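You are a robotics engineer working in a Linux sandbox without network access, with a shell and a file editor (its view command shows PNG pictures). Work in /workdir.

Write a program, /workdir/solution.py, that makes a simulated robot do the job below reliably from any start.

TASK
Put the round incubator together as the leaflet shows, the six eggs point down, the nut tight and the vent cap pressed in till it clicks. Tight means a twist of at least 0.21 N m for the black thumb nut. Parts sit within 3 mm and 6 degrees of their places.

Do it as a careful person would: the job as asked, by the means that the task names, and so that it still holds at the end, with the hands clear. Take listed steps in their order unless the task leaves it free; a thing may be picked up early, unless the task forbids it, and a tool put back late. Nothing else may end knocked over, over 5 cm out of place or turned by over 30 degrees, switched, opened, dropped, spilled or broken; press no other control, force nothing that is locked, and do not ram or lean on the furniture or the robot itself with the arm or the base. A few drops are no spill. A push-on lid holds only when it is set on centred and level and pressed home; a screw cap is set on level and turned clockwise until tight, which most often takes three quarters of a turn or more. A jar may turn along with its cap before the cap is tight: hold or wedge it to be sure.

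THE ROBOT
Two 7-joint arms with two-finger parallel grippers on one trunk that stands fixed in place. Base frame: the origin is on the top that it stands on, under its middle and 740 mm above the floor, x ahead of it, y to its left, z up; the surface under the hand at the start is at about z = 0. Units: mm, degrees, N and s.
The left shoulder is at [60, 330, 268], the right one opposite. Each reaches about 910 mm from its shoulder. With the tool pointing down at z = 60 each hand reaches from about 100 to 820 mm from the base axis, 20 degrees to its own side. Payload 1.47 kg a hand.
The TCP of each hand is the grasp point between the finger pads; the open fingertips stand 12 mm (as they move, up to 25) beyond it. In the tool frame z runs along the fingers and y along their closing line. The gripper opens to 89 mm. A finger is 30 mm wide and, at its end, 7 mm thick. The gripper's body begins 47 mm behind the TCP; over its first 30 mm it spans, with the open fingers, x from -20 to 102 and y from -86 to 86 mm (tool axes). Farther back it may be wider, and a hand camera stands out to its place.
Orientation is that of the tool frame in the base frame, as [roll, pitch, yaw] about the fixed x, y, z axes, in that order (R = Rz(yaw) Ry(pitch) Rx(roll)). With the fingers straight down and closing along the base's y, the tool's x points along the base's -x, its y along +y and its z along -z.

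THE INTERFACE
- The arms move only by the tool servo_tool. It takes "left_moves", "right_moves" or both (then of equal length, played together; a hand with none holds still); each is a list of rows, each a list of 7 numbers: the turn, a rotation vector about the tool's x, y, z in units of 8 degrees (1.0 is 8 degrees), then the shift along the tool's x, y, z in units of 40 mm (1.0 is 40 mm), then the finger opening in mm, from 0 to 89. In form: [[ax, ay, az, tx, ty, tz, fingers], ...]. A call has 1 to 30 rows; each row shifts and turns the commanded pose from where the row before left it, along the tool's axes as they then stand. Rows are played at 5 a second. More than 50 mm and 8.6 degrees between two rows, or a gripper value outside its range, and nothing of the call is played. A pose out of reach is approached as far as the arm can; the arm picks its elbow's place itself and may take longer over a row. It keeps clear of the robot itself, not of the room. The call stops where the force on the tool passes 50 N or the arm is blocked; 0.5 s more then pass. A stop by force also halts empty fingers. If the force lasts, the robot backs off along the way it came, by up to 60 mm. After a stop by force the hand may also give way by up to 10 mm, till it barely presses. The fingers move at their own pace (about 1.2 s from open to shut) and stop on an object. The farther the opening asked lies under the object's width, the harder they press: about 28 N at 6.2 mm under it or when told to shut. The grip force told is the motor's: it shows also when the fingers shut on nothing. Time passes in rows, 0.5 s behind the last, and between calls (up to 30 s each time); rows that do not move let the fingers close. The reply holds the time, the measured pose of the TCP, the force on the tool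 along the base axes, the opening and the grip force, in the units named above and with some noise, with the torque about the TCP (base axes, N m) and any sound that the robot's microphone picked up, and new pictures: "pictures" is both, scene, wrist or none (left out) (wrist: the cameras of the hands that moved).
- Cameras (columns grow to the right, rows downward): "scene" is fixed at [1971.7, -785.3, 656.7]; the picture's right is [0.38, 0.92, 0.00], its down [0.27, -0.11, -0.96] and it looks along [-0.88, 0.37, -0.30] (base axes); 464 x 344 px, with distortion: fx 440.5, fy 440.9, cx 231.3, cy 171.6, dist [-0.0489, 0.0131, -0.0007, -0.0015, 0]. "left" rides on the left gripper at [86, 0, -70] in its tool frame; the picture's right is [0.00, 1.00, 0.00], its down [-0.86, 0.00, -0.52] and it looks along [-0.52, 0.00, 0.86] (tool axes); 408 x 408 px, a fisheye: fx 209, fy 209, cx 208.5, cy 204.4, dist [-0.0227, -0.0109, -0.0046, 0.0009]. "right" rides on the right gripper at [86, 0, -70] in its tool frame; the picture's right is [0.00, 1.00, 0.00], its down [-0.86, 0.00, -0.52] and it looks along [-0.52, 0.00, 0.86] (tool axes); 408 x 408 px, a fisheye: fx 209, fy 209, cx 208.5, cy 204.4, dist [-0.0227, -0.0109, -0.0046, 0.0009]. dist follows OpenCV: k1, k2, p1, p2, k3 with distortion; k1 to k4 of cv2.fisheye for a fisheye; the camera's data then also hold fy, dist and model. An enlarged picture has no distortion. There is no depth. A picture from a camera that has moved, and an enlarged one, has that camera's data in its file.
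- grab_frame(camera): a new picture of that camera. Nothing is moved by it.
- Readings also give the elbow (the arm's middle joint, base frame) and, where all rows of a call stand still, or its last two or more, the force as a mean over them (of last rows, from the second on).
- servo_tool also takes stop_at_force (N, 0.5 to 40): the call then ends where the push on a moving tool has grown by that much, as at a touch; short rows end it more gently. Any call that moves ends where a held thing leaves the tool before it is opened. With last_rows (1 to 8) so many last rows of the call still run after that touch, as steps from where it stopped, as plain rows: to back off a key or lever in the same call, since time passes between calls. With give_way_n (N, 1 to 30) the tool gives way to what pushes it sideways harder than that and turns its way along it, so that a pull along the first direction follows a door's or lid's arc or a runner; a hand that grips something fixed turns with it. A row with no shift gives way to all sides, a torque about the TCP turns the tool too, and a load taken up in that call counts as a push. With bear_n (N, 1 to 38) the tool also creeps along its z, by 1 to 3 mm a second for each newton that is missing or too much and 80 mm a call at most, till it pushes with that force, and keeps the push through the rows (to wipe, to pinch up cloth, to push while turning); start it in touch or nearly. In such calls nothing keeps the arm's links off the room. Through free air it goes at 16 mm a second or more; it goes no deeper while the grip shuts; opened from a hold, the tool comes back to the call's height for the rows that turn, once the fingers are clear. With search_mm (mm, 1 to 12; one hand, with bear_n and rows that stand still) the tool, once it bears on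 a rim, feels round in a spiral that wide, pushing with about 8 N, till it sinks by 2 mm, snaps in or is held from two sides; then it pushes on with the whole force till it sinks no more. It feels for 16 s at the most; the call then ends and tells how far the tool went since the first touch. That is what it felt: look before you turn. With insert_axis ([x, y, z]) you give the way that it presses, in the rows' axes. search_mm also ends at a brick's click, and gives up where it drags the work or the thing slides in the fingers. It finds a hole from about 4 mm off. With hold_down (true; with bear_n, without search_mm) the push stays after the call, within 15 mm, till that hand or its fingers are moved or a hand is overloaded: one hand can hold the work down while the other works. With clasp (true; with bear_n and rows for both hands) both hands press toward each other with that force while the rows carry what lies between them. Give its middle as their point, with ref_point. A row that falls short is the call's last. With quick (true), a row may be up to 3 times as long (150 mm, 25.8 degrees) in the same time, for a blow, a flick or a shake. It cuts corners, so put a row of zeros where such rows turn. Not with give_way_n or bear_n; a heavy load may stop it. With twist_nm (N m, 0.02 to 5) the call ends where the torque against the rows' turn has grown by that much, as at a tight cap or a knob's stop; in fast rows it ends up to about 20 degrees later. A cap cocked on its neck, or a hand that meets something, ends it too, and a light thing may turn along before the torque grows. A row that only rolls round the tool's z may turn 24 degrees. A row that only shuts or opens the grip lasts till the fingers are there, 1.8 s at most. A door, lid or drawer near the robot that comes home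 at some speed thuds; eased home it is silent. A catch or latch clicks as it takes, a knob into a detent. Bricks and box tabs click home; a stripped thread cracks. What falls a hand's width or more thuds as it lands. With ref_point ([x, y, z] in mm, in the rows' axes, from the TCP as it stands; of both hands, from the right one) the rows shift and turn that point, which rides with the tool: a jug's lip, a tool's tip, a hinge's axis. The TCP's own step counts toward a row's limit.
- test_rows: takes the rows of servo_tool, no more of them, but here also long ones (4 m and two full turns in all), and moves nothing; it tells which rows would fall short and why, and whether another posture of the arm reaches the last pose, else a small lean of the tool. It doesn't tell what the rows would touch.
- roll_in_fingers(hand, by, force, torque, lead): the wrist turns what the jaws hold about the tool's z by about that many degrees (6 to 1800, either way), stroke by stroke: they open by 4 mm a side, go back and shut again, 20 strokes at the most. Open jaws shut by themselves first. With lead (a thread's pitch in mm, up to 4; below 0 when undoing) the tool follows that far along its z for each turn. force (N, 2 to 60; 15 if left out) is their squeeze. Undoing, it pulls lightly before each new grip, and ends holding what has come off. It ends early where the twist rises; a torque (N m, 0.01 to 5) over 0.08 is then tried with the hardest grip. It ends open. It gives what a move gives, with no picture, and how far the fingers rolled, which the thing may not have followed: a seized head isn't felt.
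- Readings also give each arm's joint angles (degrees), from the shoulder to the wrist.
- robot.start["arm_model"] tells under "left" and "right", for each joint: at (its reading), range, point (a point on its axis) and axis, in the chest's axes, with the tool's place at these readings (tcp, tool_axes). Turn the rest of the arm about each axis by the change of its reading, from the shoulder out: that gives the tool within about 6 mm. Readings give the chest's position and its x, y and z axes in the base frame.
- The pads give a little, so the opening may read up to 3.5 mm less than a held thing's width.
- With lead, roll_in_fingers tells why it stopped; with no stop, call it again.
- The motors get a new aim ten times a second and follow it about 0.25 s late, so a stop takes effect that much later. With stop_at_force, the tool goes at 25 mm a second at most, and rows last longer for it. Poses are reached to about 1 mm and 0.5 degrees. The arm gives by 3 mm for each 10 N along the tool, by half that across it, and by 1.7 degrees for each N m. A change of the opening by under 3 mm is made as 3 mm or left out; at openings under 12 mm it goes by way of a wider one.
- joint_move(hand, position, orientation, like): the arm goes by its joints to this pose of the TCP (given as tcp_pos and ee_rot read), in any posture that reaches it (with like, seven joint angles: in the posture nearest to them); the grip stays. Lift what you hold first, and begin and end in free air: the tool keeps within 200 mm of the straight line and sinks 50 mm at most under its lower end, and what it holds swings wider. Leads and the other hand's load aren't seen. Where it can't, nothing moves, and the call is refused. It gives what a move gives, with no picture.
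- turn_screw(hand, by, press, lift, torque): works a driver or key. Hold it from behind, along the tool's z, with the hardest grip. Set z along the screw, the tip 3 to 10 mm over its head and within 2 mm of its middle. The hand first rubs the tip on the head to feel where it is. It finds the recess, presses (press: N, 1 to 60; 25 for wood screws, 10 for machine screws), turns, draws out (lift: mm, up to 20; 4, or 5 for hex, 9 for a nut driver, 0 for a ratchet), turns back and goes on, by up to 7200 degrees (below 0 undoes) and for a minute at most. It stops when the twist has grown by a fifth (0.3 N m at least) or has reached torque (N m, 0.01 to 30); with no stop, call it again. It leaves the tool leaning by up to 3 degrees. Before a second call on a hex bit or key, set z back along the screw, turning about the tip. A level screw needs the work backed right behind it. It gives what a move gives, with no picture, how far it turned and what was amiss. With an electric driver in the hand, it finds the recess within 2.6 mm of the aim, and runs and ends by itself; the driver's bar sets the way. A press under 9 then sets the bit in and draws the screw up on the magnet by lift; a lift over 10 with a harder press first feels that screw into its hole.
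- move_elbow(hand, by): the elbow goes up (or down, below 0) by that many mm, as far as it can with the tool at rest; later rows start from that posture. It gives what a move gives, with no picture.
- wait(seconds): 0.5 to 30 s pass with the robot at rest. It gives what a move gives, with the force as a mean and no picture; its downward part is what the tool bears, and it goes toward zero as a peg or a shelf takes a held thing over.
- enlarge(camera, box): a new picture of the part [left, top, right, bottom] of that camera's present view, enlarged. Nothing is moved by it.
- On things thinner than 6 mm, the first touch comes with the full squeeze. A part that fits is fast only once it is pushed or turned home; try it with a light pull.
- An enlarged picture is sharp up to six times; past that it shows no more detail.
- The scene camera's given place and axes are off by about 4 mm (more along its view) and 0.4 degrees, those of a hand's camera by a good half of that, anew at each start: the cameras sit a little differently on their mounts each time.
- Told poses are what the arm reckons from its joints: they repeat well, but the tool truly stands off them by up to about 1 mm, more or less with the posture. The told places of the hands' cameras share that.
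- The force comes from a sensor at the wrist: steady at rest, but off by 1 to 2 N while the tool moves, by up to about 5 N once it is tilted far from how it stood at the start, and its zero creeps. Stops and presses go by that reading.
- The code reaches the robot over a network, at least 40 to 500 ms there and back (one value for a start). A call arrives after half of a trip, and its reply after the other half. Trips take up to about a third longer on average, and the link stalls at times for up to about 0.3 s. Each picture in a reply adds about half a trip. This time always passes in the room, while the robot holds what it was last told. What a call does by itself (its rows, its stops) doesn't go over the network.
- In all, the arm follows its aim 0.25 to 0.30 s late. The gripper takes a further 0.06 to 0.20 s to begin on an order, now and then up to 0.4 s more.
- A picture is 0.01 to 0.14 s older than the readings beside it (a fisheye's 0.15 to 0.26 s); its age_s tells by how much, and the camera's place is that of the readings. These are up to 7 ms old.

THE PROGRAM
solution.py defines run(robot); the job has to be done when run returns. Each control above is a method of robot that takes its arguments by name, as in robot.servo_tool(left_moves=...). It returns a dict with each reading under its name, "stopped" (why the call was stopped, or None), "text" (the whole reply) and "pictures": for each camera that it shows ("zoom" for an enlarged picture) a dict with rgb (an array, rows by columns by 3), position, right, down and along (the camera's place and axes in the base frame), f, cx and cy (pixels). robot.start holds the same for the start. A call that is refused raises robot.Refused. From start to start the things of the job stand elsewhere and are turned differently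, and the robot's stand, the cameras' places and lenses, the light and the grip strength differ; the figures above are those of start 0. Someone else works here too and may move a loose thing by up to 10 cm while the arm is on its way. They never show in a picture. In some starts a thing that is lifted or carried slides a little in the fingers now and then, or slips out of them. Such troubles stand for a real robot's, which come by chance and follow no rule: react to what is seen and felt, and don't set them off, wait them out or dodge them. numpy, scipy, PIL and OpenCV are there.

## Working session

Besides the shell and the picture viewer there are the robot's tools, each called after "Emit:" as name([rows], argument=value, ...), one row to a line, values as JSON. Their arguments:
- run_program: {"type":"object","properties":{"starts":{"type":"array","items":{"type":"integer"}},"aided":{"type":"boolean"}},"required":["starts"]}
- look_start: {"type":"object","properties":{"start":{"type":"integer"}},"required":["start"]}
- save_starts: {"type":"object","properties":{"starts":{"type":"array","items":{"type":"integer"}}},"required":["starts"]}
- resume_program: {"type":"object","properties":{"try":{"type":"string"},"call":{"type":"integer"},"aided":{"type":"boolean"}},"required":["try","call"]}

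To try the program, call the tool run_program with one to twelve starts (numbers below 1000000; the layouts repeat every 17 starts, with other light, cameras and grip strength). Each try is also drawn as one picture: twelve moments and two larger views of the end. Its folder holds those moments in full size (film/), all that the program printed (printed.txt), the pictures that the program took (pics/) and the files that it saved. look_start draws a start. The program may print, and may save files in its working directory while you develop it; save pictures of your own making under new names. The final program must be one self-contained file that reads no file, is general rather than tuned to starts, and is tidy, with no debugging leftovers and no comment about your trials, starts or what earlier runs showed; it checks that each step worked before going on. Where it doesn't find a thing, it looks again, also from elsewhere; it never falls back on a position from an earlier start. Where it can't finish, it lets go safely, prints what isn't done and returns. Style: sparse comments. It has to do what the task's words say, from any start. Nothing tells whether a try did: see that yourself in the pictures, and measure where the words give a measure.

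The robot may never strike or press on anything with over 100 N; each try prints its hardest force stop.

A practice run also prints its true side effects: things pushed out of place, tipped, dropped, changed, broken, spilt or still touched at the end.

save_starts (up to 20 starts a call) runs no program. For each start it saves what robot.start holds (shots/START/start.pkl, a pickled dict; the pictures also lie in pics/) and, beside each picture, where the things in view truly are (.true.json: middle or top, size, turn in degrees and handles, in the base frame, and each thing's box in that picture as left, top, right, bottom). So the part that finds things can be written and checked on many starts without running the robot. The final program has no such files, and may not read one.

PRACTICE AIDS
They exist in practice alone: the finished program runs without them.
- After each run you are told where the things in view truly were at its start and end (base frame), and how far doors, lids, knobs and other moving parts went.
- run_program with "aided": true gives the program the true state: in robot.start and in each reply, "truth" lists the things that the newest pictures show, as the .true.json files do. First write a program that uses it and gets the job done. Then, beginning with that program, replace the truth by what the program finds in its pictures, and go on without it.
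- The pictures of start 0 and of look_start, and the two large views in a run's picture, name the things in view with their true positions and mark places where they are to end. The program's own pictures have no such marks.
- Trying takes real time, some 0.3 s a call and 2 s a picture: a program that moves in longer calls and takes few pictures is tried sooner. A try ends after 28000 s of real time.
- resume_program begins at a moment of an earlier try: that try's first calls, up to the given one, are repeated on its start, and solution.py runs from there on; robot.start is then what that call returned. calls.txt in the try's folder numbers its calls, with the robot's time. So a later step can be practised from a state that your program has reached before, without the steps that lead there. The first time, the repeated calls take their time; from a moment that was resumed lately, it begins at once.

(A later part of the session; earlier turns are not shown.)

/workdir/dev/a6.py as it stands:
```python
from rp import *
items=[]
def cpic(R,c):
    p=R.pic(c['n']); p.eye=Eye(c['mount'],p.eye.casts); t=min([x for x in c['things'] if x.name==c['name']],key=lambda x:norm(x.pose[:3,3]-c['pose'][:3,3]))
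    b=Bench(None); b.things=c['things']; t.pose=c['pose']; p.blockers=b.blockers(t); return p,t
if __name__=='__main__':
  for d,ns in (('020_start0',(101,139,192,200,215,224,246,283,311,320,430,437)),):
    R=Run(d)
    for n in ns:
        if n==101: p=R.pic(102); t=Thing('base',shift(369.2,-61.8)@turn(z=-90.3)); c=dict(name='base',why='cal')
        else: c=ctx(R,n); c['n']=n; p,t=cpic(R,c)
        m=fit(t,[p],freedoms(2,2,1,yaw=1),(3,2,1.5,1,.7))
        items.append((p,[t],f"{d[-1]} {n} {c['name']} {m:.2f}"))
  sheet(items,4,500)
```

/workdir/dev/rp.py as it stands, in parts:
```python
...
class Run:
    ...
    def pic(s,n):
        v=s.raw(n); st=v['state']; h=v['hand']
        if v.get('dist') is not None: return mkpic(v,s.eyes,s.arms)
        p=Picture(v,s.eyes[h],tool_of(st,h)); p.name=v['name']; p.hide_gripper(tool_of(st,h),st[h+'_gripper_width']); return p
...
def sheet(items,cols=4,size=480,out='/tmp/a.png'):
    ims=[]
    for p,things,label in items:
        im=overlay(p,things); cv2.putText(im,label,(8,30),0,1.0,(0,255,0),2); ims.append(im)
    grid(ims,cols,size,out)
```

View /workdir/runs/062_start197/film.png

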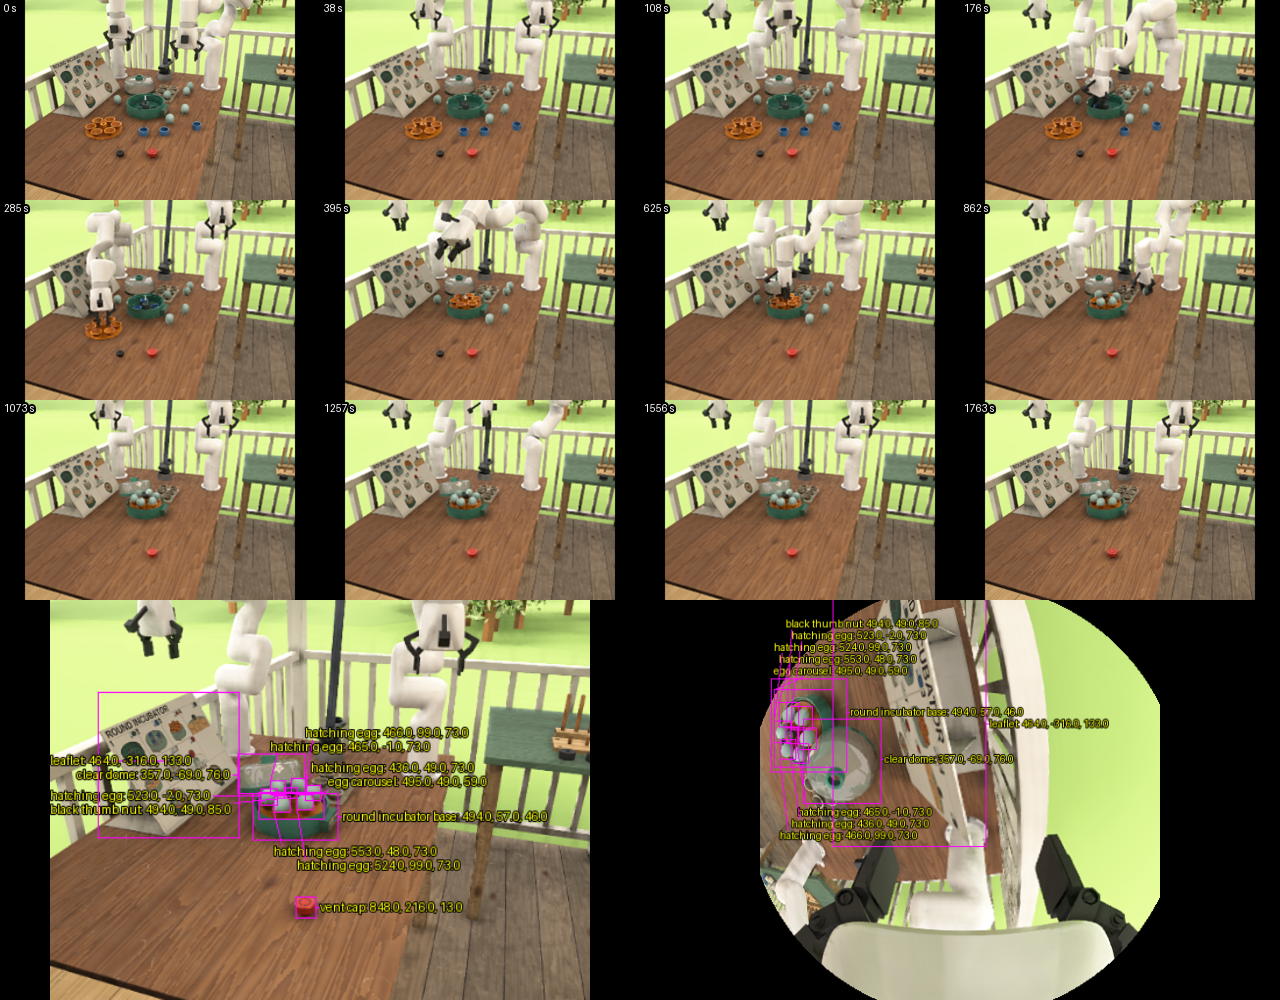

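```bash
cd /workdir/dev && cat > a16.py <<'E'
from a6 import *
R=Run('062_start195'); items=[]
for n in [n for n in R.nums if 180<=n<=262]:
    p=R.pic(n)
    if not p.wide: items.append((p,[],f"{n}"))
sheet(items[:12],4,440)
E
python a16.py
```

```text
(no output)
```

View /tmp/a.png

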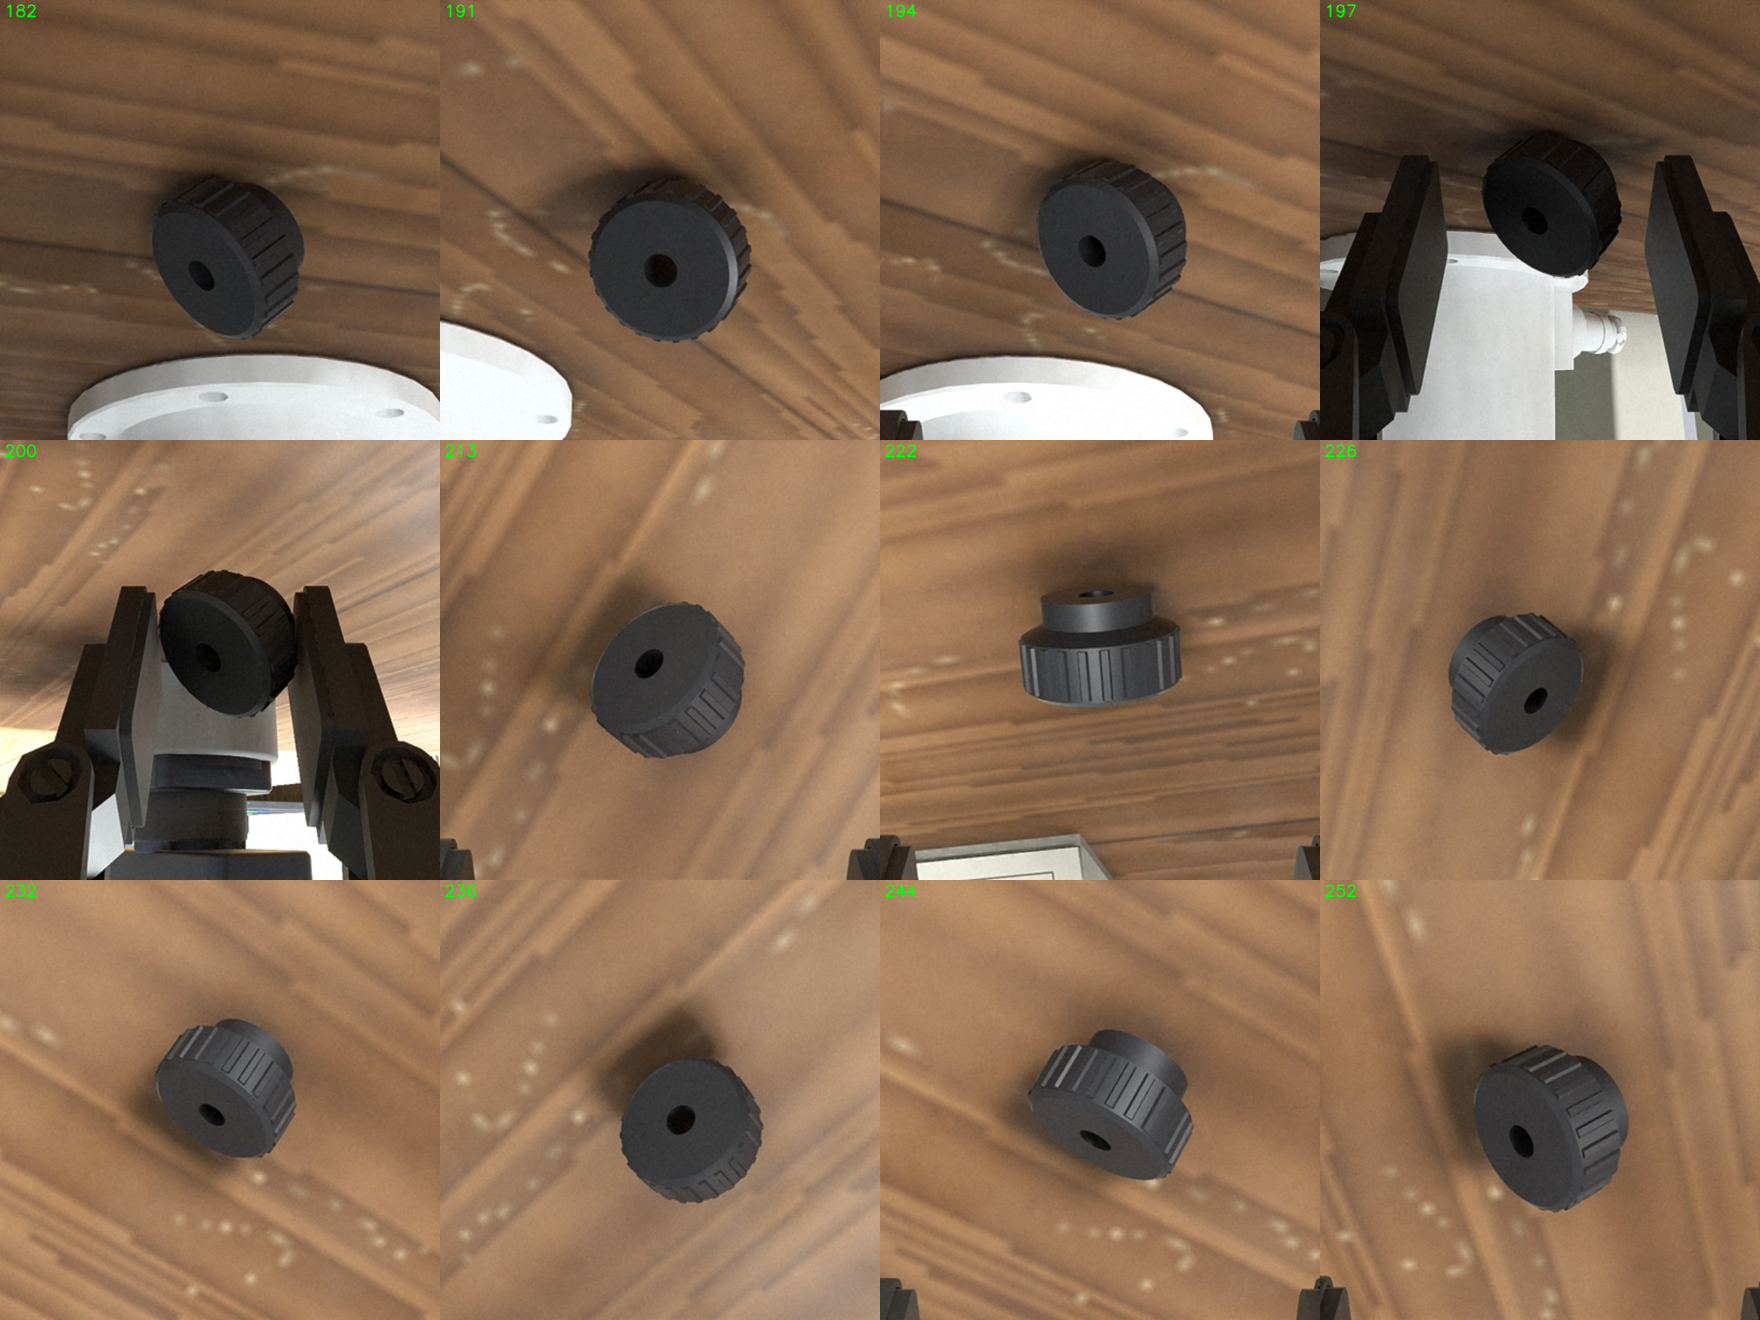

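```bash
cd /workdir && grep -A42 -m1 "held thing left" runs/062_start203/log.txt | cut -c1-200; grep -h "truth vent cap\|truth black thumb\|truth water pot" runs/*/log.txt | awk '{for(i=1;i<=NF;i++) if($i=="tilt" && $(i+1)>20 && $(i-1)+0<26) print $4,$5,$(i-1),$(i+1)}' | sort | uniq -c | sort -k1 -n -r | head -20; for s in 201 204; do grep "!!" -B4 -A5 runs/062_start$s/log.txt | cut -c1-200; done; grep "did not go in" -B32 runs/062_start203/log.txt | cut -c1-200 | grep -v touch
```

```text
 879.9 #490     servo_tool {} stopped: stopped in row 6 (right hand): the held thing left the tool heard: None
 879.9 #490       truth vent cap [75.0, -156.0, 20.0] tilt 90 yaw -71.0
 879.9 #490 !! mount the right hand did not get through: stopped in row 6 (right hand): the held thing left the tool; the commanded pose is now the measured one
 881.1 #491       truth vent cap [77.0, -161.0, 20.0] tilt 90 yaw -71.0
 888.7 #496   examine 1 cap 0.63 [  62.6 -163.9   20. ] tilt 89.8 yaw -75.3 moved [-18.72  -4.96  20.  ]
 888.7 #496   find_on_table cap True [  62.6 -163.9   20. ] tilt 89.8 yaw -75.3
 888.7 #496   find_again cap [  62.6 -163.9   20. ] tilt 89.8 yaw -75.3
 888.7 #496 PLAN cap right [  62.6 -163.9   20. ] tilt 89.8 yaw -75.3 lean 50 heading -165 -> [240.  40.   0.] tilt 0.0 yaw -60.0 relay
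 907.2 #500   examine 1 cap 0.36 [  78.6 -161.8    0. ] tilt 0.0 yaw -75.3 moved [ 16.04   2.06 -20.  ]
 907.2 #500 !! take the cap is not where it was expected
 914.9 #505   examine 1 cap 0.62 [  80.2 -160.7    0. ] tilt 0.0 yaw 0.0 moved [0. 0. 0.]
 914.9 #505   find_on_table cap True [  80.2 -160.7    0. ] tilt 0.0 yaw 0.0
 914.9 #505   find_again cap [  80.2 -160.7    0. ] tilt 0.0 yaw 0.0
 914.9 #505 PLAN cap right [  80.2 -160.7    0. ] tilt 0.0 yaw 0.0 lean 24 heading 75 -> [ 336.5 -188.4  135. ] tilt 0.0 yaw 0.3 final
 922.9 #509   examine 1 cap 0.34 [  75.7 -168.5    0. ] tilt 0.0 yaw 0.0 moved [-4.48 -7.83  0.  ]
 922.9 #509 !! take the cap is not where it was expected
 929.6 #513   examine 1 cap 0.55 [  80.2 -158.6    0. ] tilt 0.0 yaw 0.0 moved [-0. -0.  0.]
 929.6 #513   find_on_table cap True [  80.2 -158.6    0. ] tilt 0.0 yaw 0.0
 929.6 #513   find_again cap [  80.2 -158.6    0. ] tilt 0.0 yaw 0.0
 929.6 #513 PLAN cap right [  80.2 -158.6    0. ] tilt 0.0 yaw 0.0 lean 24 heading -225 -> [ 336.5 -188.4  135. ] tilt 0.0 yaw 0.3 final
 935.8 #517   examine 1 cap 0.78 [  65.  -165.4   19.8] tilt 89.1 yaw -70.6 moved [-15.25  -6.88  19.85]
 952.5 #529   examine 3 cap 0.68 [  65.1 -165.9   20. ] tilt 89.7 yaw -71.1 moved [ 0.17 -0.43  0.13]
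 952.5 #529   book cap False
 952.5 #529   take False 88.8 0.0
 952.5 #529 PLAN cap right [  65.1 -165.9   20. ] tilt 89.7 yaw -71.1 lean 50 heading -161 -> [240.  40.   0.] tilt 0.0 yaw -60.0 relay
 982.9 #534   examine 4 cap 0.65 [  65.  -165.9   20. ] tilt 89.7 yaw -71.2 moved [-0.11 -0.01 -0.01]
 988.6 #537   measure cap [0.88 0.88] [  64.6 -166.2   20. ] tilt 89.7 yaw -71.2 moved [-0.42 -0.37  0.  ]
 990.7 #538   take True 40.0 16.2
 995.1 #539       truth vent cap [239.0, 41.0, 42.0] tilt 1 yaw -13.0
 995.1 #540   hold [0.85] [-1.09  0.16  0.98 -0.   -0.15 -0.  ] width 40.0
 998.1 #542       truth vent cap [239.0, 39.0, 18.0] tilt 1 yaw -13.0
1002.4 #546     servo_tool {'stop_at_force': 4.5} stopped: stopped in row 4 (right hand): touch heard: None
1002.4 #546       truth vent cap [240.0, 40.0, 13.0] tilt 0 yaw -14.0
1002.4 #546   lower [ 0.83  0.22 -0.05] [-0.6  0.2  1.4]
1004.8 #548 PLAN cap right [240.8  40.2   0. ] tilt 0.0 yaw -60.0 lean 0 heading 60 -> [ 336.5 -188.4  135. ] tilt 0.0 yaw -89.7 final
1014.1 #553   examine 1 cap 0.96 [240.2  39.4   0. ] tilt 0.0 yaw -60.0 moved [-0.61 -0.87  0.  ]
1018.1 #556   measure cap [0.81 0.81] [240.3  39.2  -0. ] tilt 0.0 yaw -60.0 moved [ 0.08 -0.17 -0.  ]
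1020.2 #557   take True 39.6 16.1
1024.8 #558       truth vent cap [336.0, -189.0, 177.0] tilt 1 yaw -43.0
1024.8 #559   hold [0.79] [-0.18  0.78 -0.    0.   -0.04 -0.  ] width 39.6
1024.8 #560   measure dome [0.86 0.86] [ 337.4 -188.5   48. ] tilt 0.0 yaw 0.3 moved [ 0.94 -0.61 -0.  ]
1027.8 #562       truth vent cap [337.0, -187.0, 159.0] tilt 0 yaw -44.0
1032.6 #566     servo_tool {'stop_at_force': 4.5} stopped: stopped in row 7 (right hand): touch heard: None
      2 vent cap 20.0] 90
      2 black thumb 13.0] 47
      1 black thumb 18.0] 49
      1 black thumb 14.0] 50
 180.9 #111 PLAN pot left [616.7 271.2   0. ] tilt 0.0 yaw 0.0 lean 0 heading 0 -> [ 437.2 -113.4   13.5] tilt 0.0 yaw -70.0 final
 189.6 #116   examine 1 pot 0.97 [616.  275.3   0. ] tilt 0.0 yaw 0.0 moved [-0.69  4.13  0.  ]
 193.7 #118       truth water pot [670.0, 230.0, 13.0] tilt 0 yaw 118.0
 193.7 #119   measure FAILED pot [0.15 0.17]
 193.7 #119 !! take the pot is not where it was expected
 201.6 #124   examine 1 pot 0.6 [670.5 230.9   0. ] tilt 0.0 yaw 0.0 moved [ 0.01 -0.    0.  ]
 201.6 #124   find_on_table pot True [670.5 230.9   0. ] tilt 0.0 yaw 0.0
 201.6 #124   find_again pot [670.5 230.9   0. ] tilt 0.0 yaw 0.0
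 201.6 #124 PLAN pot left [670.5 230.9   0. ] tilt 0.0 yaw 0.0 lean 0 heading -15 -> [ 437.2 -113.4   13.5] tilt 0.0 yaw -55.0 final
 207.6 #128   examine 1 pot 0.97 [670.3 230.5   0. ] tilt 0.0 yaw 0.0 moved [-0.21 -0.34  0.  ]
 124.3 #72   examine 1 pot 0.96 [427.8  97.5   0. ] tilt 0.0 yaw 0.0 moved [-1.66 -3.48  0.  ]
 125.5 #73       truth water pot [373.0, 126.0, 13.0] tilt 0 yaw -83.0
 128.3 #74       truth water pot [341.0, 143.0, 13.0] tilt 0 yaw -82.0
 128.3 #75   measure FAILED pot [0.11 0.19]
 128.3 #75 !! take the pot is not where it was expected
 136.0 #80   examine 1 pot 0.67 [340.4 142.6   0. ] tilt 0.0 yaw 0.0 moved [0.02 0.04 0.  ]
 136.0 #80   find_on_table pot True [340.4 142.6   0. ] tilt 0.0 yaw 0.0
 136.0 #80   find_again pot [340.4 142.6   0. ] tilt 0.0 yaw 0.0
 136.0 #80 PLAN pot left [340.4 142.6   0. ] tilt 0.0 yaw 0.0 lean 0 heading -30 -> [374.6 -20.3  13.5] tilt 0.0 yaw -14.9 final
 141.7 #84   examine 1 pot 0.98 [340.1 141.2   0. ] tilt 0.0 yaw 0.0 moved [-0.31 -1.41  0.  ]
--
 746.1 #384   measure dome [0.86 0.86] [419.8 -47.5  48. ] tilt 0.1 yaw -14.1 moved [-0.06 -0.74  0.  ]
 746.1 #384 PLAN cap right [  49.6 -234.8    0. ] tilt 0.0 yaw 0.0 lean 42 heading 90 -> [ 200. -200.    0.] tilt 0.0 yaw 0.0 relay
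 757.0 #390   examine 1 cap 0.71 [  47.7 -238.5    0. ] tilt 0.0 yaw 0.0 moved [-1.87 -3.73  0.  ]
 761.5 #393   measure FAILED cap [0.45 0.44]
 761.5 #393 !! take the cap is not where it was expected
 769.4 #398   examine 1 cap 0.73 [  55.7 -227.7   20.1] tilt 90.3 yaw -32.2 moved [ 8.51  9.24 20.13]
 769.4 #398   find_on_table cap True [  55.7 -227.7   20.1] tilt 90.3 yaw -32.2
 769.4 #398   find_again cap [  55.7 -227.7   20.1] tilt 90.3 yaw -32.2
 769.4 #398 !! no plan [('cap', array([  48.77, -238.72,   20.05]))]
 815.6 #436 stock [('base', [420.0, -46.0], 0), ('carousel', [420.0, -46.0], 0), ('dome', [420.0, -47.0], 0), ('pot', [374.0, -21.0], 0), ('pot', [420.0, -98.0], 0), ('pot', [464.0, -19.0], 0), ('egg'
 815.6 #436 PLAN cap right [  48.7 -236.5    0. ] tilt 0.0 yaw 0.0 lean 42 heading 90 -> [ 200. -200.    0.] tilt 0.0 yaw 0.0 relay
 829.2 #440   examine 1 cap 0.72 [  47.6 -238.4    0. ] tilt 0.0 yaw 0.0 moved [-1.06 -1.93  0.  ]
 833.8 #443   measure cap [0.6  0.45] [  47.6 -239.2    0. ] tilt 0.0 yaw 0.0 moved [ 0.02 -0.77  0.  ]
 835.3 #444   take True 39.2 18.1
 184.2 #106   hold [0.31 0.72 0.72] [ 2.03 -0.4   1.02 -0.    0.95 -0.  ] width 41.6
 184.2 #107   measure base [0.73 0.73] [ 336.5 -186.    -0. ] tilt 0.0 yaw -135.0 moved [-0.19  2.39 -0.  ]
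 185.8 #108       truth water pot [300.0, -223.0, 66.0] tilt 1 yaw 66.0
 187.8 #109       truth water pot [300.0, -224.0, 40.0] tilt 1 yaw 66.0
 192.1 #113       truth water pot [299.0, -225.0, 36.0] tilt 1 yaw 66.0
 193.8 #114       truth water pot [302.0, -222.0, 39.0] tilt 1 yaw 66.0
 193.8 #114   lower [ 2.58  1.55 11.09] [0.6 0.3 0. ]
 195.0 #116   hold [0.72 0.72 0.62] [ 0.   -0.13 -0.    0.    0.04  0.  ] width 41.6
 195.0 #117   measure base [0.69 0.69] [ 336.6 -185.6   -0. ] tilt 0.0 yaw -135.0 moved [ 0.07  0.36 -0.  ]
 204.5 #124   lower [ 1.37  0.27 11.4 ] [-0.7  0.9  0.5]
 205.7 #126   hold [0.73 0.73 0.68] [ 0.02  0.02 -0.01 -0.   -0.    0.  ] width 41.6
 205.7 #127   measure base [0.68 0.68] [ 336.6 -185.7    0. ] tilt 0.0 yaw -134.9 moved [-0.01 -0.07  0.  ]
 215.4 #134   lower [ 1.37  0.97 11.3 ] [-0.5  0.7  0.4]
 216.6 #136   hold [0.72 0.72 0.43] [-0.24 -0.03  0.11 -0.    0.01  0.  ] width 41.6
 216.6 #137   measure base [0.71 0.71] [ 336.4 -185.8   -0. ] tilt 0.0 yaw -135.0 moved [-0.11 -0.06 -0.  ]
 229.9 #146   lower [ 0.05  1.13 11.63] [-0.4 -0.1  0.3]
 231.1 #148   hold [0.71 0.71 0.69] [ 0.1   0.36 -0.04 -0.   -0.06 -0.  ] width 41.6
 231.1 #149   measure base [0.68 0.68] [ 336.6 -185.9   -0. ] tilt 0.0 yaw -134.9 moved [ 0.16 -0.15 -0.  ]
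 240.8 #155   lower [ 0.28  0.9  11.41] [ 0.1  0.  -0.1]
 240.8 #155 !! mount the pot did not go in
```

```bash
cd /workdir; ls; cp -r src src_bak6; wc -l src/*; cat dev/build.sh; cat src/10_geometry.py src/20_shapes.py
```

```text
dev
log.txt
pics
runs
shots
solution.py
src
src_bak1
src_bak2
src_bak3
src_bak4
src_bak5
start0
   130 src/10_geometry.py
   216 src/20_shapes.py
    77 src/30_world.py
   164 src/40_pictures.py
   163 src/45_fitting.py
   221 src/50_finding.py
   112 src/60_rig.py
   261 src/70_planning.py
   223 src/80_bench.py
   523 src/90_job.py
  2090 total
#!/bin/bash
# usage: build.sh [extra files]  -> solution.py
cd /workdir; cat src/[1-9]*.py "$@" > solution.py
"""Puts the round incubator together: pots, carousel, thumb nut, eggs, dome and vent cap.

Poses are 4 x 4 matrices in the base frame; lengths are in mm and angles in degrees.
"""
from contextlib import contextmanager, suppress
from copy import copy
from dataclasses import dataclass, field
from itertools import product

import cv2
import numpy as np
from scipy.ndimage import maximum_filter1d
from scipy.sparse import coo_matrix
from scipy.sparse.csgraph import dijkstra
from scipy.spatial import KDTree
from scipy.spatial.transform import Rotation, Slerp

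HANDS = ("left", "right")


class Trouble(Exception):
    """A step did not work out."""


class Missing(Trouble):
    """A hand did not find a thing in its place."""

    def __init__(self, hand, thing):
        super().__init__(f"the {thing.name} is not where it was expected")
        self.hand, self.thing = hand, thing


# ---------------------------------------------------------------- geometry

def pose(rotation=np.eye(3), position=(0, 0, 0)):
    matrix = np.eye(4)
    matrix[:3, :3], matrix[:3, 3] = rotation, position
    return matrix


def shift(x=0.0, y=0.0, z=0.0):
    return pose(position=(x, y, z))


def turn(x=0.0, y=0.0, z=0.0):
    return pose(cv2.Rodrigues(np.radians([x, y, z]))[0])


def upward(poses, distance):
    return poses + np.multiply.outer(distance, shift(z=1) - np.eye(4))


def backward(poses, distance):
    return poses @ shift(z=-distance)


def levelled(matrix):
    return shift(*matrix[:2, 3]) @ turn(z=bearing(matrix[:, 0]))


def inverse(matrix):
    return pose(matrix[:3, :3].T, -matrix[:3, :3].T @ matrix[:3, 3])


def apply(matrix, points):
    return np.asarray(points, float) @ np.swapaxes(matrix[..., :3, :3], -1, -2) + (
        matrix[:3, 3] if matrix.ndim == 2 else matrix[:, None, :3, 3])


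def rotation_vector(matrix):
    return Rotation.from_matrix(matrix[:3, :3]).as_rotvec(degrees=True)


def nudged(matrix, change):
    """The pose shifted by change[:3] and turned about its own origin by change[3:], along the base axes."""
    return pose(turn(*change[3:6])[:3, :3] @ matrix[:3, :3], matrix[:3, 3] + change[:3])


def between(start, end, share):
    change = np.r_[end[:3, 3] - start[:3, 3], rotation_vector(end @ inverse(start))]
    return nudged(start, share * change)


def spaced(waypoints, stride, twirl=8.0):
    """The poses after the first along straight lines through the waypoints, at most so many mm and degrees apart."""
    path = []
    for start, end in zip(waypoints, waypoints[1:]):
        count = int(max(norm(end[:3, 3] - start[:3, 3]) / stride, norm(rotation_vector(inverse(start) @ end)) / twirl)) + 1
        path += [between(start, end, (i + 1) / count) for i in range(count)]
    return path


def heading_of(tool):
    return bearing(-tool[:3, 1]) - 90


def pointing_down(heading, lean=0.0):
    """Tool orientation with the camera's side towards heading, leaning so that this side rises."""
    return turn(z=heading) @ turn(x=180) @ turn(y=lean)


def polar(radius, angle, z=0.0):
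    radius, angle, z = np.broadcast_arrays(radius, np.radians(angle), z)
    return np.stack([radius * np.cos(angle), radius * np.sin(angle), z], -1).astype(float)


def bearing(vector):
    return np.degrees(np.arctan2(vector[1], vector[0]))


def wrapped(angle, period=360):
    return (angle + period / 2) % period - period / 2


def tilt_of(matrix):
    return np.degrees(np.arccos(np.clip(matrix[2, 2], -1, 1)))


def norm(vector):
    return np.linalg.norm(vector, axis=-1)


def differ(a, b, distance, angle):
    return norm(a[:3, 3] - b[:3, 3]) > distance or norm(rotation_vector(inverse(a) @ b)) > angle


def gap(a, b):
    """Horizontal distance between two poses."""
    return norm(a[:2, 3] - b[:2, 3])


# ---------------------------------------------------------------- the parts

@dataclass
class Kind:
    colour: str
    outline: list                   # (radius, height) of the coloured body of revolution
    rims: list                      # (radius, height, x, y) of sharp circles that are seen from above
    solids: list                    # (x, y, inner radius, outer radius, bottom, top, rounding)
    width: float = 0                # where it is gripped
    opening: float = 0
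    squeeze: float = 6
    tips: tuple = (0, 0)            # height of the fingertips on it in an upright and in a leaning grasp
    lead: float = 8                 # how far over its seat it meets its guide
    sag: float = 14                 # room that is left under it in case it slides in the fingers
    turns: int = 0                  # how many of its turns look alike; 0 for all
    lies: tuple = ()                # the tilts at which it can lie on its side

    @property
    def middle(self):
        heights = [z for _, z in self.outline] or [0]
        return np.array([0, 0, (min(heights) + max(heights)) / 2])

    @property
    def radius(self):
        return max((r for r, _ in self.outline), default=0)

    @property
    def extent(self):
        return max(solid[3] for solid in self.solids)

    @property
    def release(self):
        return (self.width + self.opening) / 2

    def resting(self, turned, x=0.0, y=0.0):
        """The pose in which it rests on the table, turned as given and with its middle over a place."""
        height = self.radius if 45 < tilt_of(turned) < 135 else self.middle[2]
        return pose(turned[:3, :3], (x, y, height)) @ shift(*-self.middle)


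RINGS = [polar(52, a)[:2] for a in (0, 120, 240)]
CUPS = [polar(58, a)[:2] for a in range(0, 360, 60)]
WELLS = list(product((-66, 0, 66), (-33, 33)))
EGG = [(20.94 * np.sin(t) * (1 + 0.13 * np.cos(t)), max(0, 26.3 + 28.7 * np.cos(t))) for t in np.linspace(0.05, 2.83, 19)]

KINDS = {
    "base": Kind("teal", [(100.3, 0), (100.3, 56)],
                 [(95.85, 54.4, 0, 0), (18.8, 41.2, 0, 0)] + [(26.15, 21.5, *c) for c in RINGS],
                 [(0, 0, 0, 100, 0, 14, 0), (0, 0, 89, 100, 0, 48, 0), (0, 0, 95, 100, 0, 56, 0),
                  (0, 0, 0, 19, 0, 42, 0), (0, 0, 0, 7, 0, 70, 0), (0, 0, 0, 3, 70, 92, 0)]
                 + [(*c, 22, 26, 0, 21.5, 0) for c in RINGS] + [(102, y, 0, 16, 0, 46, 0) for y in (-24, 0, 24)],
                 turns=3),
    "pot": Kind("blue", [(19.4, 0), (21.08, 1.2), (21.08, 25)], [(21.08, 25, 0, 0), (18, 25, 0, 0)],
                [(0, 0, 0, 21, 0, 25, 0)], width=42, opening=60, tips=(11, 4), lies=(90,)),
    "carousel": Kind("orange", [(85.1, 0), (85.1, 4)],
                     [(15.2, 34, 0, 0)] + [(r, 26, *c) for c in CUPS for r in (21.1, 25.8)],
                     [(0, 0, 0, 85, 0, 4, 0), (0, 0, 0, 15, 0, 34, 0)]
                     + [(*c, 20, 25.7, 20, 26, 0) for c in CUPS] + [(*c, 0, 20, 0, 20, 0) for c in CUPS],
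                     width=30, opening=37.5, squeeze=7, tips=(18, 18), lead=28, turns=6),
    "nut": Kind("black", [(10.7, 0), (15.3, 7.55), (15.3, 16.5), (13.6, 18)], [(3.3, 18, 0, 0)],
                [(0, 0, 0, 15.6, 0, 18, 0)], width=30.4, opening=48, tips=(5, 3), lead=10, lies=(90,)),
    "egg": Kind("egg", EGG, [], [(0, 0, 0, 21, 9, 55, 21), (0, 0, 0, 14, 0, 28, 14)],
                width=41.5, opening=60, tips=(24, 17.2), lead=12, sag=6, lies=(84, 99)),
    "dome": Kind("teal", [(24.1, 75), (24.1, 95)], [(24.1, 95, 0, 0), (17.05, 95, 0, 0), (15.55, 93.5, 0, 0)],
                 [(0, 0, 0, 94.5, 0, 48, 0), (0, 0, 0, 94.5, 5, 75, 35), (0, 0, 15.4, 24, 72, 95, 0)],
                 width=48, opening=66, squeeze=8, tips=(77.5, 77)),
    "cap": Kind("red", [(15, 0), (20.05, 10), (20.05, 24), (18, 26)], [(20.05, 24, 0, 0)],
                [(0, 0, 0, 15, 0, 10, 0), (0, 0, 0, 20, 10, 26, 0)], width=40, opening=58, tips=(12.5, 6), lies=(90,)),
    "holder": Kind("pale", [], [(r, 26, *c) for c in WELLS for r in (21.1, 25.8)],
                   [(*c, 19, 26, 0, 26, 0) for c in WELLS]),
}
SEATS = {
    "pot": [shift(*c, 13.5) for c in RINGS],
    "carousel": [shift(z=42) @ turn(z=30)],
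    "nut": [shift(z=82)],
    "egg": [shift(*polar(58, angle, 46)) for angle in range(30, 360, 60)],
    "dome": [shift(z=48)],
    "cap": [shift(z=135)],
}
GUIDES = {"pot": "base", "carousel": "base", "nut": "carousel", "egg": "carousel", "dome": "carousel", "cap": "dome"}
COUNTS = {"base": 1, "carousel": 1, "dome": 1, "pot": 3, "cap": 1, "egg": 6, "nut": 1}

# The leaflet's stand, seen from the side as (y, z): the front edge, the board's top and the foot's rear edge.
STAND = np.array([(-96.5, 1.5), (53, 265), (96.5, 1.5)])
STAND_HALF_WIDTH = 210
STAND_OPENING = 56


@dataclass(eq=False)
class Thing:
    name: str
    pose: np.ndarray
    seat: np.ndarray = None                         # its pose in the base's frame, once it is mounted
    refused: list = field(default_factory=list)     # tool poses that did not work where it lies now

    @property
    def kind(self):
        return KINDS[self.name]

    @property
    def middle(self):
        return apply(self.pose, self.kind.middle)

    @property
    def stance(self):
        tilt = tilt_of(self.pose)
        return "upright" if tilt < 30 else "lying" if tilt < 150 else "upside down"


# ---------------------------------------------------------------- the robot

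def fingertip(opening):
    """How far the fingertips stand beyond the TCP."""
    return np.sqrt(55 ** 2 - (35.5 - (89 - opening) / 2) ** 2) - 30


def gripper_balls(opening):
    """Balls (x, y, z, radius) that fill the gripper, in the tool frame."""
    tip, half = fingertip(opening), opening / 2
    side = [(x, half + 3.5, tip - z, 3.5) for x in (-12, -4, 4, 12) for z in (3.5, 11, 20, 33)]
    side += [(x, half + 8, tip - z, 5) for x in (-4, 4) for z in (16, 27)]
    side += [(0, half + 13, tip - 44, 14), (0, half + 26, tip - 61, 15), (0, half / 2 + 32, tip / 2 - 76, 16),
             (4, 26, -72, 26), (3, 24, -98, 32), (0, 14, -124, 38)]
    side += [(x, y, -53, 8) for x in (-13, 22) for y in (14, 42)] + [(-50, 12, z, 7) for z in (-76, -103)]
    middle = [(0, 0, -75, 28), (-40, 0, -90, 17), (0, 0, -150, 44), (88, 0, -72, 22), (58, 0, -100, 12)]
    return np.array(side + [(x, -y, z, r) for x, y, z, r in side] + middle, float)


def carried_balls(thing, grasp, sag):
    """Balls that fill a thing that hangs by sag under its place, in the frame of the tool that holds it at grasp."""
    balls = []
    for x, y, _, outer, bottom, top, rounding in thing.kind.solids:
        radius = max(rounding, min(outer, top - bottom, 12) / 2)
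        ring = polar(outer - radius, np.arange(0, 360, max(12, 500 / outer) if outer > radius else 360))
        balls += [(*(p + (x, y, bottom + radius)), radius) for p in ring]
    balls = np.array(balls)
    return np.c_[apply(inverse(thing.pose @ grasp) @ upward(thing.pose, -sag), balls[:, :3]), balls[:, 3]]


MAST = np.array([(0, 0, 0, 48, 0, 46, 0)] + [(x, 0, 0, 32, 40, 112, 0) for x in (15, -30, -75)]
                + [(x, y, 0, 20, 85, 120, 0) for x in (30, 58) for y in (-14, 14)]
                + [(-15 - 0.27 * (z - 100), 0, 0, 24, z - 24, z + 24, 24) for z in range(125, 800, 35)], float)


class Arm:
    """Kinematics of one arm."""

    def __init__(self, model, start):
        chest = pose(np.array(start["chest axes"]).T, start["chest position"])
        self.rest = np.array(model["at"], float)
        self.limits = np.array(model["range"], float)
        self.points = apply(chest, model["point"])
        self.axes = np.array(model["axis"]) @ chest[:3, :3].T
        self.axes /= norm(self.axes)[:, None]
        self.tool = chest @ pose(Rotation.from_matrix(np.array(model["tool_axes"]).T).as_matrix(), model["tcp"])
        self.shoulder, self.sense = self.points[0], np.sign(self.axes[0, 2])    # the arms are mirror images
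        self.column = np.array([(*self.shoulder[:2], 0, 64, 0, 14, 0), (*self.shoulder[:2], 0, 50, 0, 200, 0),
                                (*self.shoulder[:2], 0, 75, 190, 340, 50)])

    def forward(self, joints):
        """The joints' points and axes, and the tool's pose."""
        rotation, offset = np.eye(3), np.zeros(3)
        points, axes = np.empty((7, 3)), np.empty((7, 3))
        for i, angle in enumerate(np.radians(joints - self.rest)):
            points[i], axes[i] = rotation @ self.points[i] + offset, rotation @ self.axes[i]
            rotation = rotation @ cv2.Rodrigues(self.axes[i] * angle)[0]
            offset = points[i] - rotation @ self.points[i]
        return points, axes, pose(rotation, offset) @ self.tool

    def solve(self, target, joints, free=1.0, steps=12):
        """The nearest joint angles that reach the pose, or None."""
        for _ in range(steps):
            points, axes, tool = self.forward(joints)
            twist = cv2.Rodrigues(target[:3, :3] @ tool[:3, :3].T)[0].ravel()
            error = np.r_[target[:3, 3] - tool[:3, 3], 300 * twist]
            if norm(error) < 0.5:
                inside = (joints > self.limits[:, 0] + 8) & (joints < self.limits[:, 1] - 8)
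                return joints if inside.all() and 26 < joints[3] < 171 else None
            jacobian = np.vstack([np.cross(axes, tool[:3, 3] - points).T, 300 * axes.T]) * free
            change = np.degrees(jacobian.T @ np.linalg.solve(jacobian @ jacobian.T + 25 * np.eye(6), error))
            joints = joints + change * min(1, 20 / np.abs(change).max())
        return None

    def posture(self, target, swivel=0.0):
        """Joint angles for the pose with the elbow up, swung aside by swivel."""
        wrist = apply(target, (0, 0, -247)) - self.shoulder
        if norm(wrist) > 730:
            return None
        roll = wrapped(bearing(wrist) - heading_of(target))
        guess = np.array([bearing(wrist) * self.sense - swivel, 20, swivel, 90, 0, 65, roll * self.sense])
        return self.solve(target, guess, np.array([1, 1, 0, 1, 1, 1, 1]), 30)

    def follow(self, joints, path):
        """The joint angles along a finely spaced path, or None."""
        passed = []
        for target in path:
            joints = self.solve(target, joints)
            if joints is None:
                return None
            passed.append(joints)
        return passed

    def link_balls(self, joints):
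        """Balls that fill the links, from the wrist back to the shoulder."""
        points, axes, _ = self.forward(joints)
        shoulder, elbow, wrist, flange = points[[0, 3, 4, 6]]
        up = axes[4] * np.sign(axes[4] @ (elbow - wrist))
        back = axes[6] * np.sign(axes[6] @ (wrist - flange))
        aside = axes * self.sense
        balls = [(*(flange + back * d), 46) for d in (35, 85)] + [(*wrist, 60)]
        balls += [(*(wrist + up * d - aside[5] * out), 44) for d, out in ((0, 58), (55, 62), (110, 58), (160, 36))]
        balls += [(*(wrist + up * d), 50) for d in (180, 240)] + [(*elbow, 85), (*(elbow - aside[3] * 70), 62)]
        balls += [(*(points[2] + (shoulder - points[2]) * s), 65) for s in (0.1, 0.35, 0.6, 0.85)]
        balls += [(*(shoulder + (points[2] - shoulder) * s + aside[1] * out), 62) for s, out in ((0.35, 60), (0, 75))]
        return np.array(balls)
```

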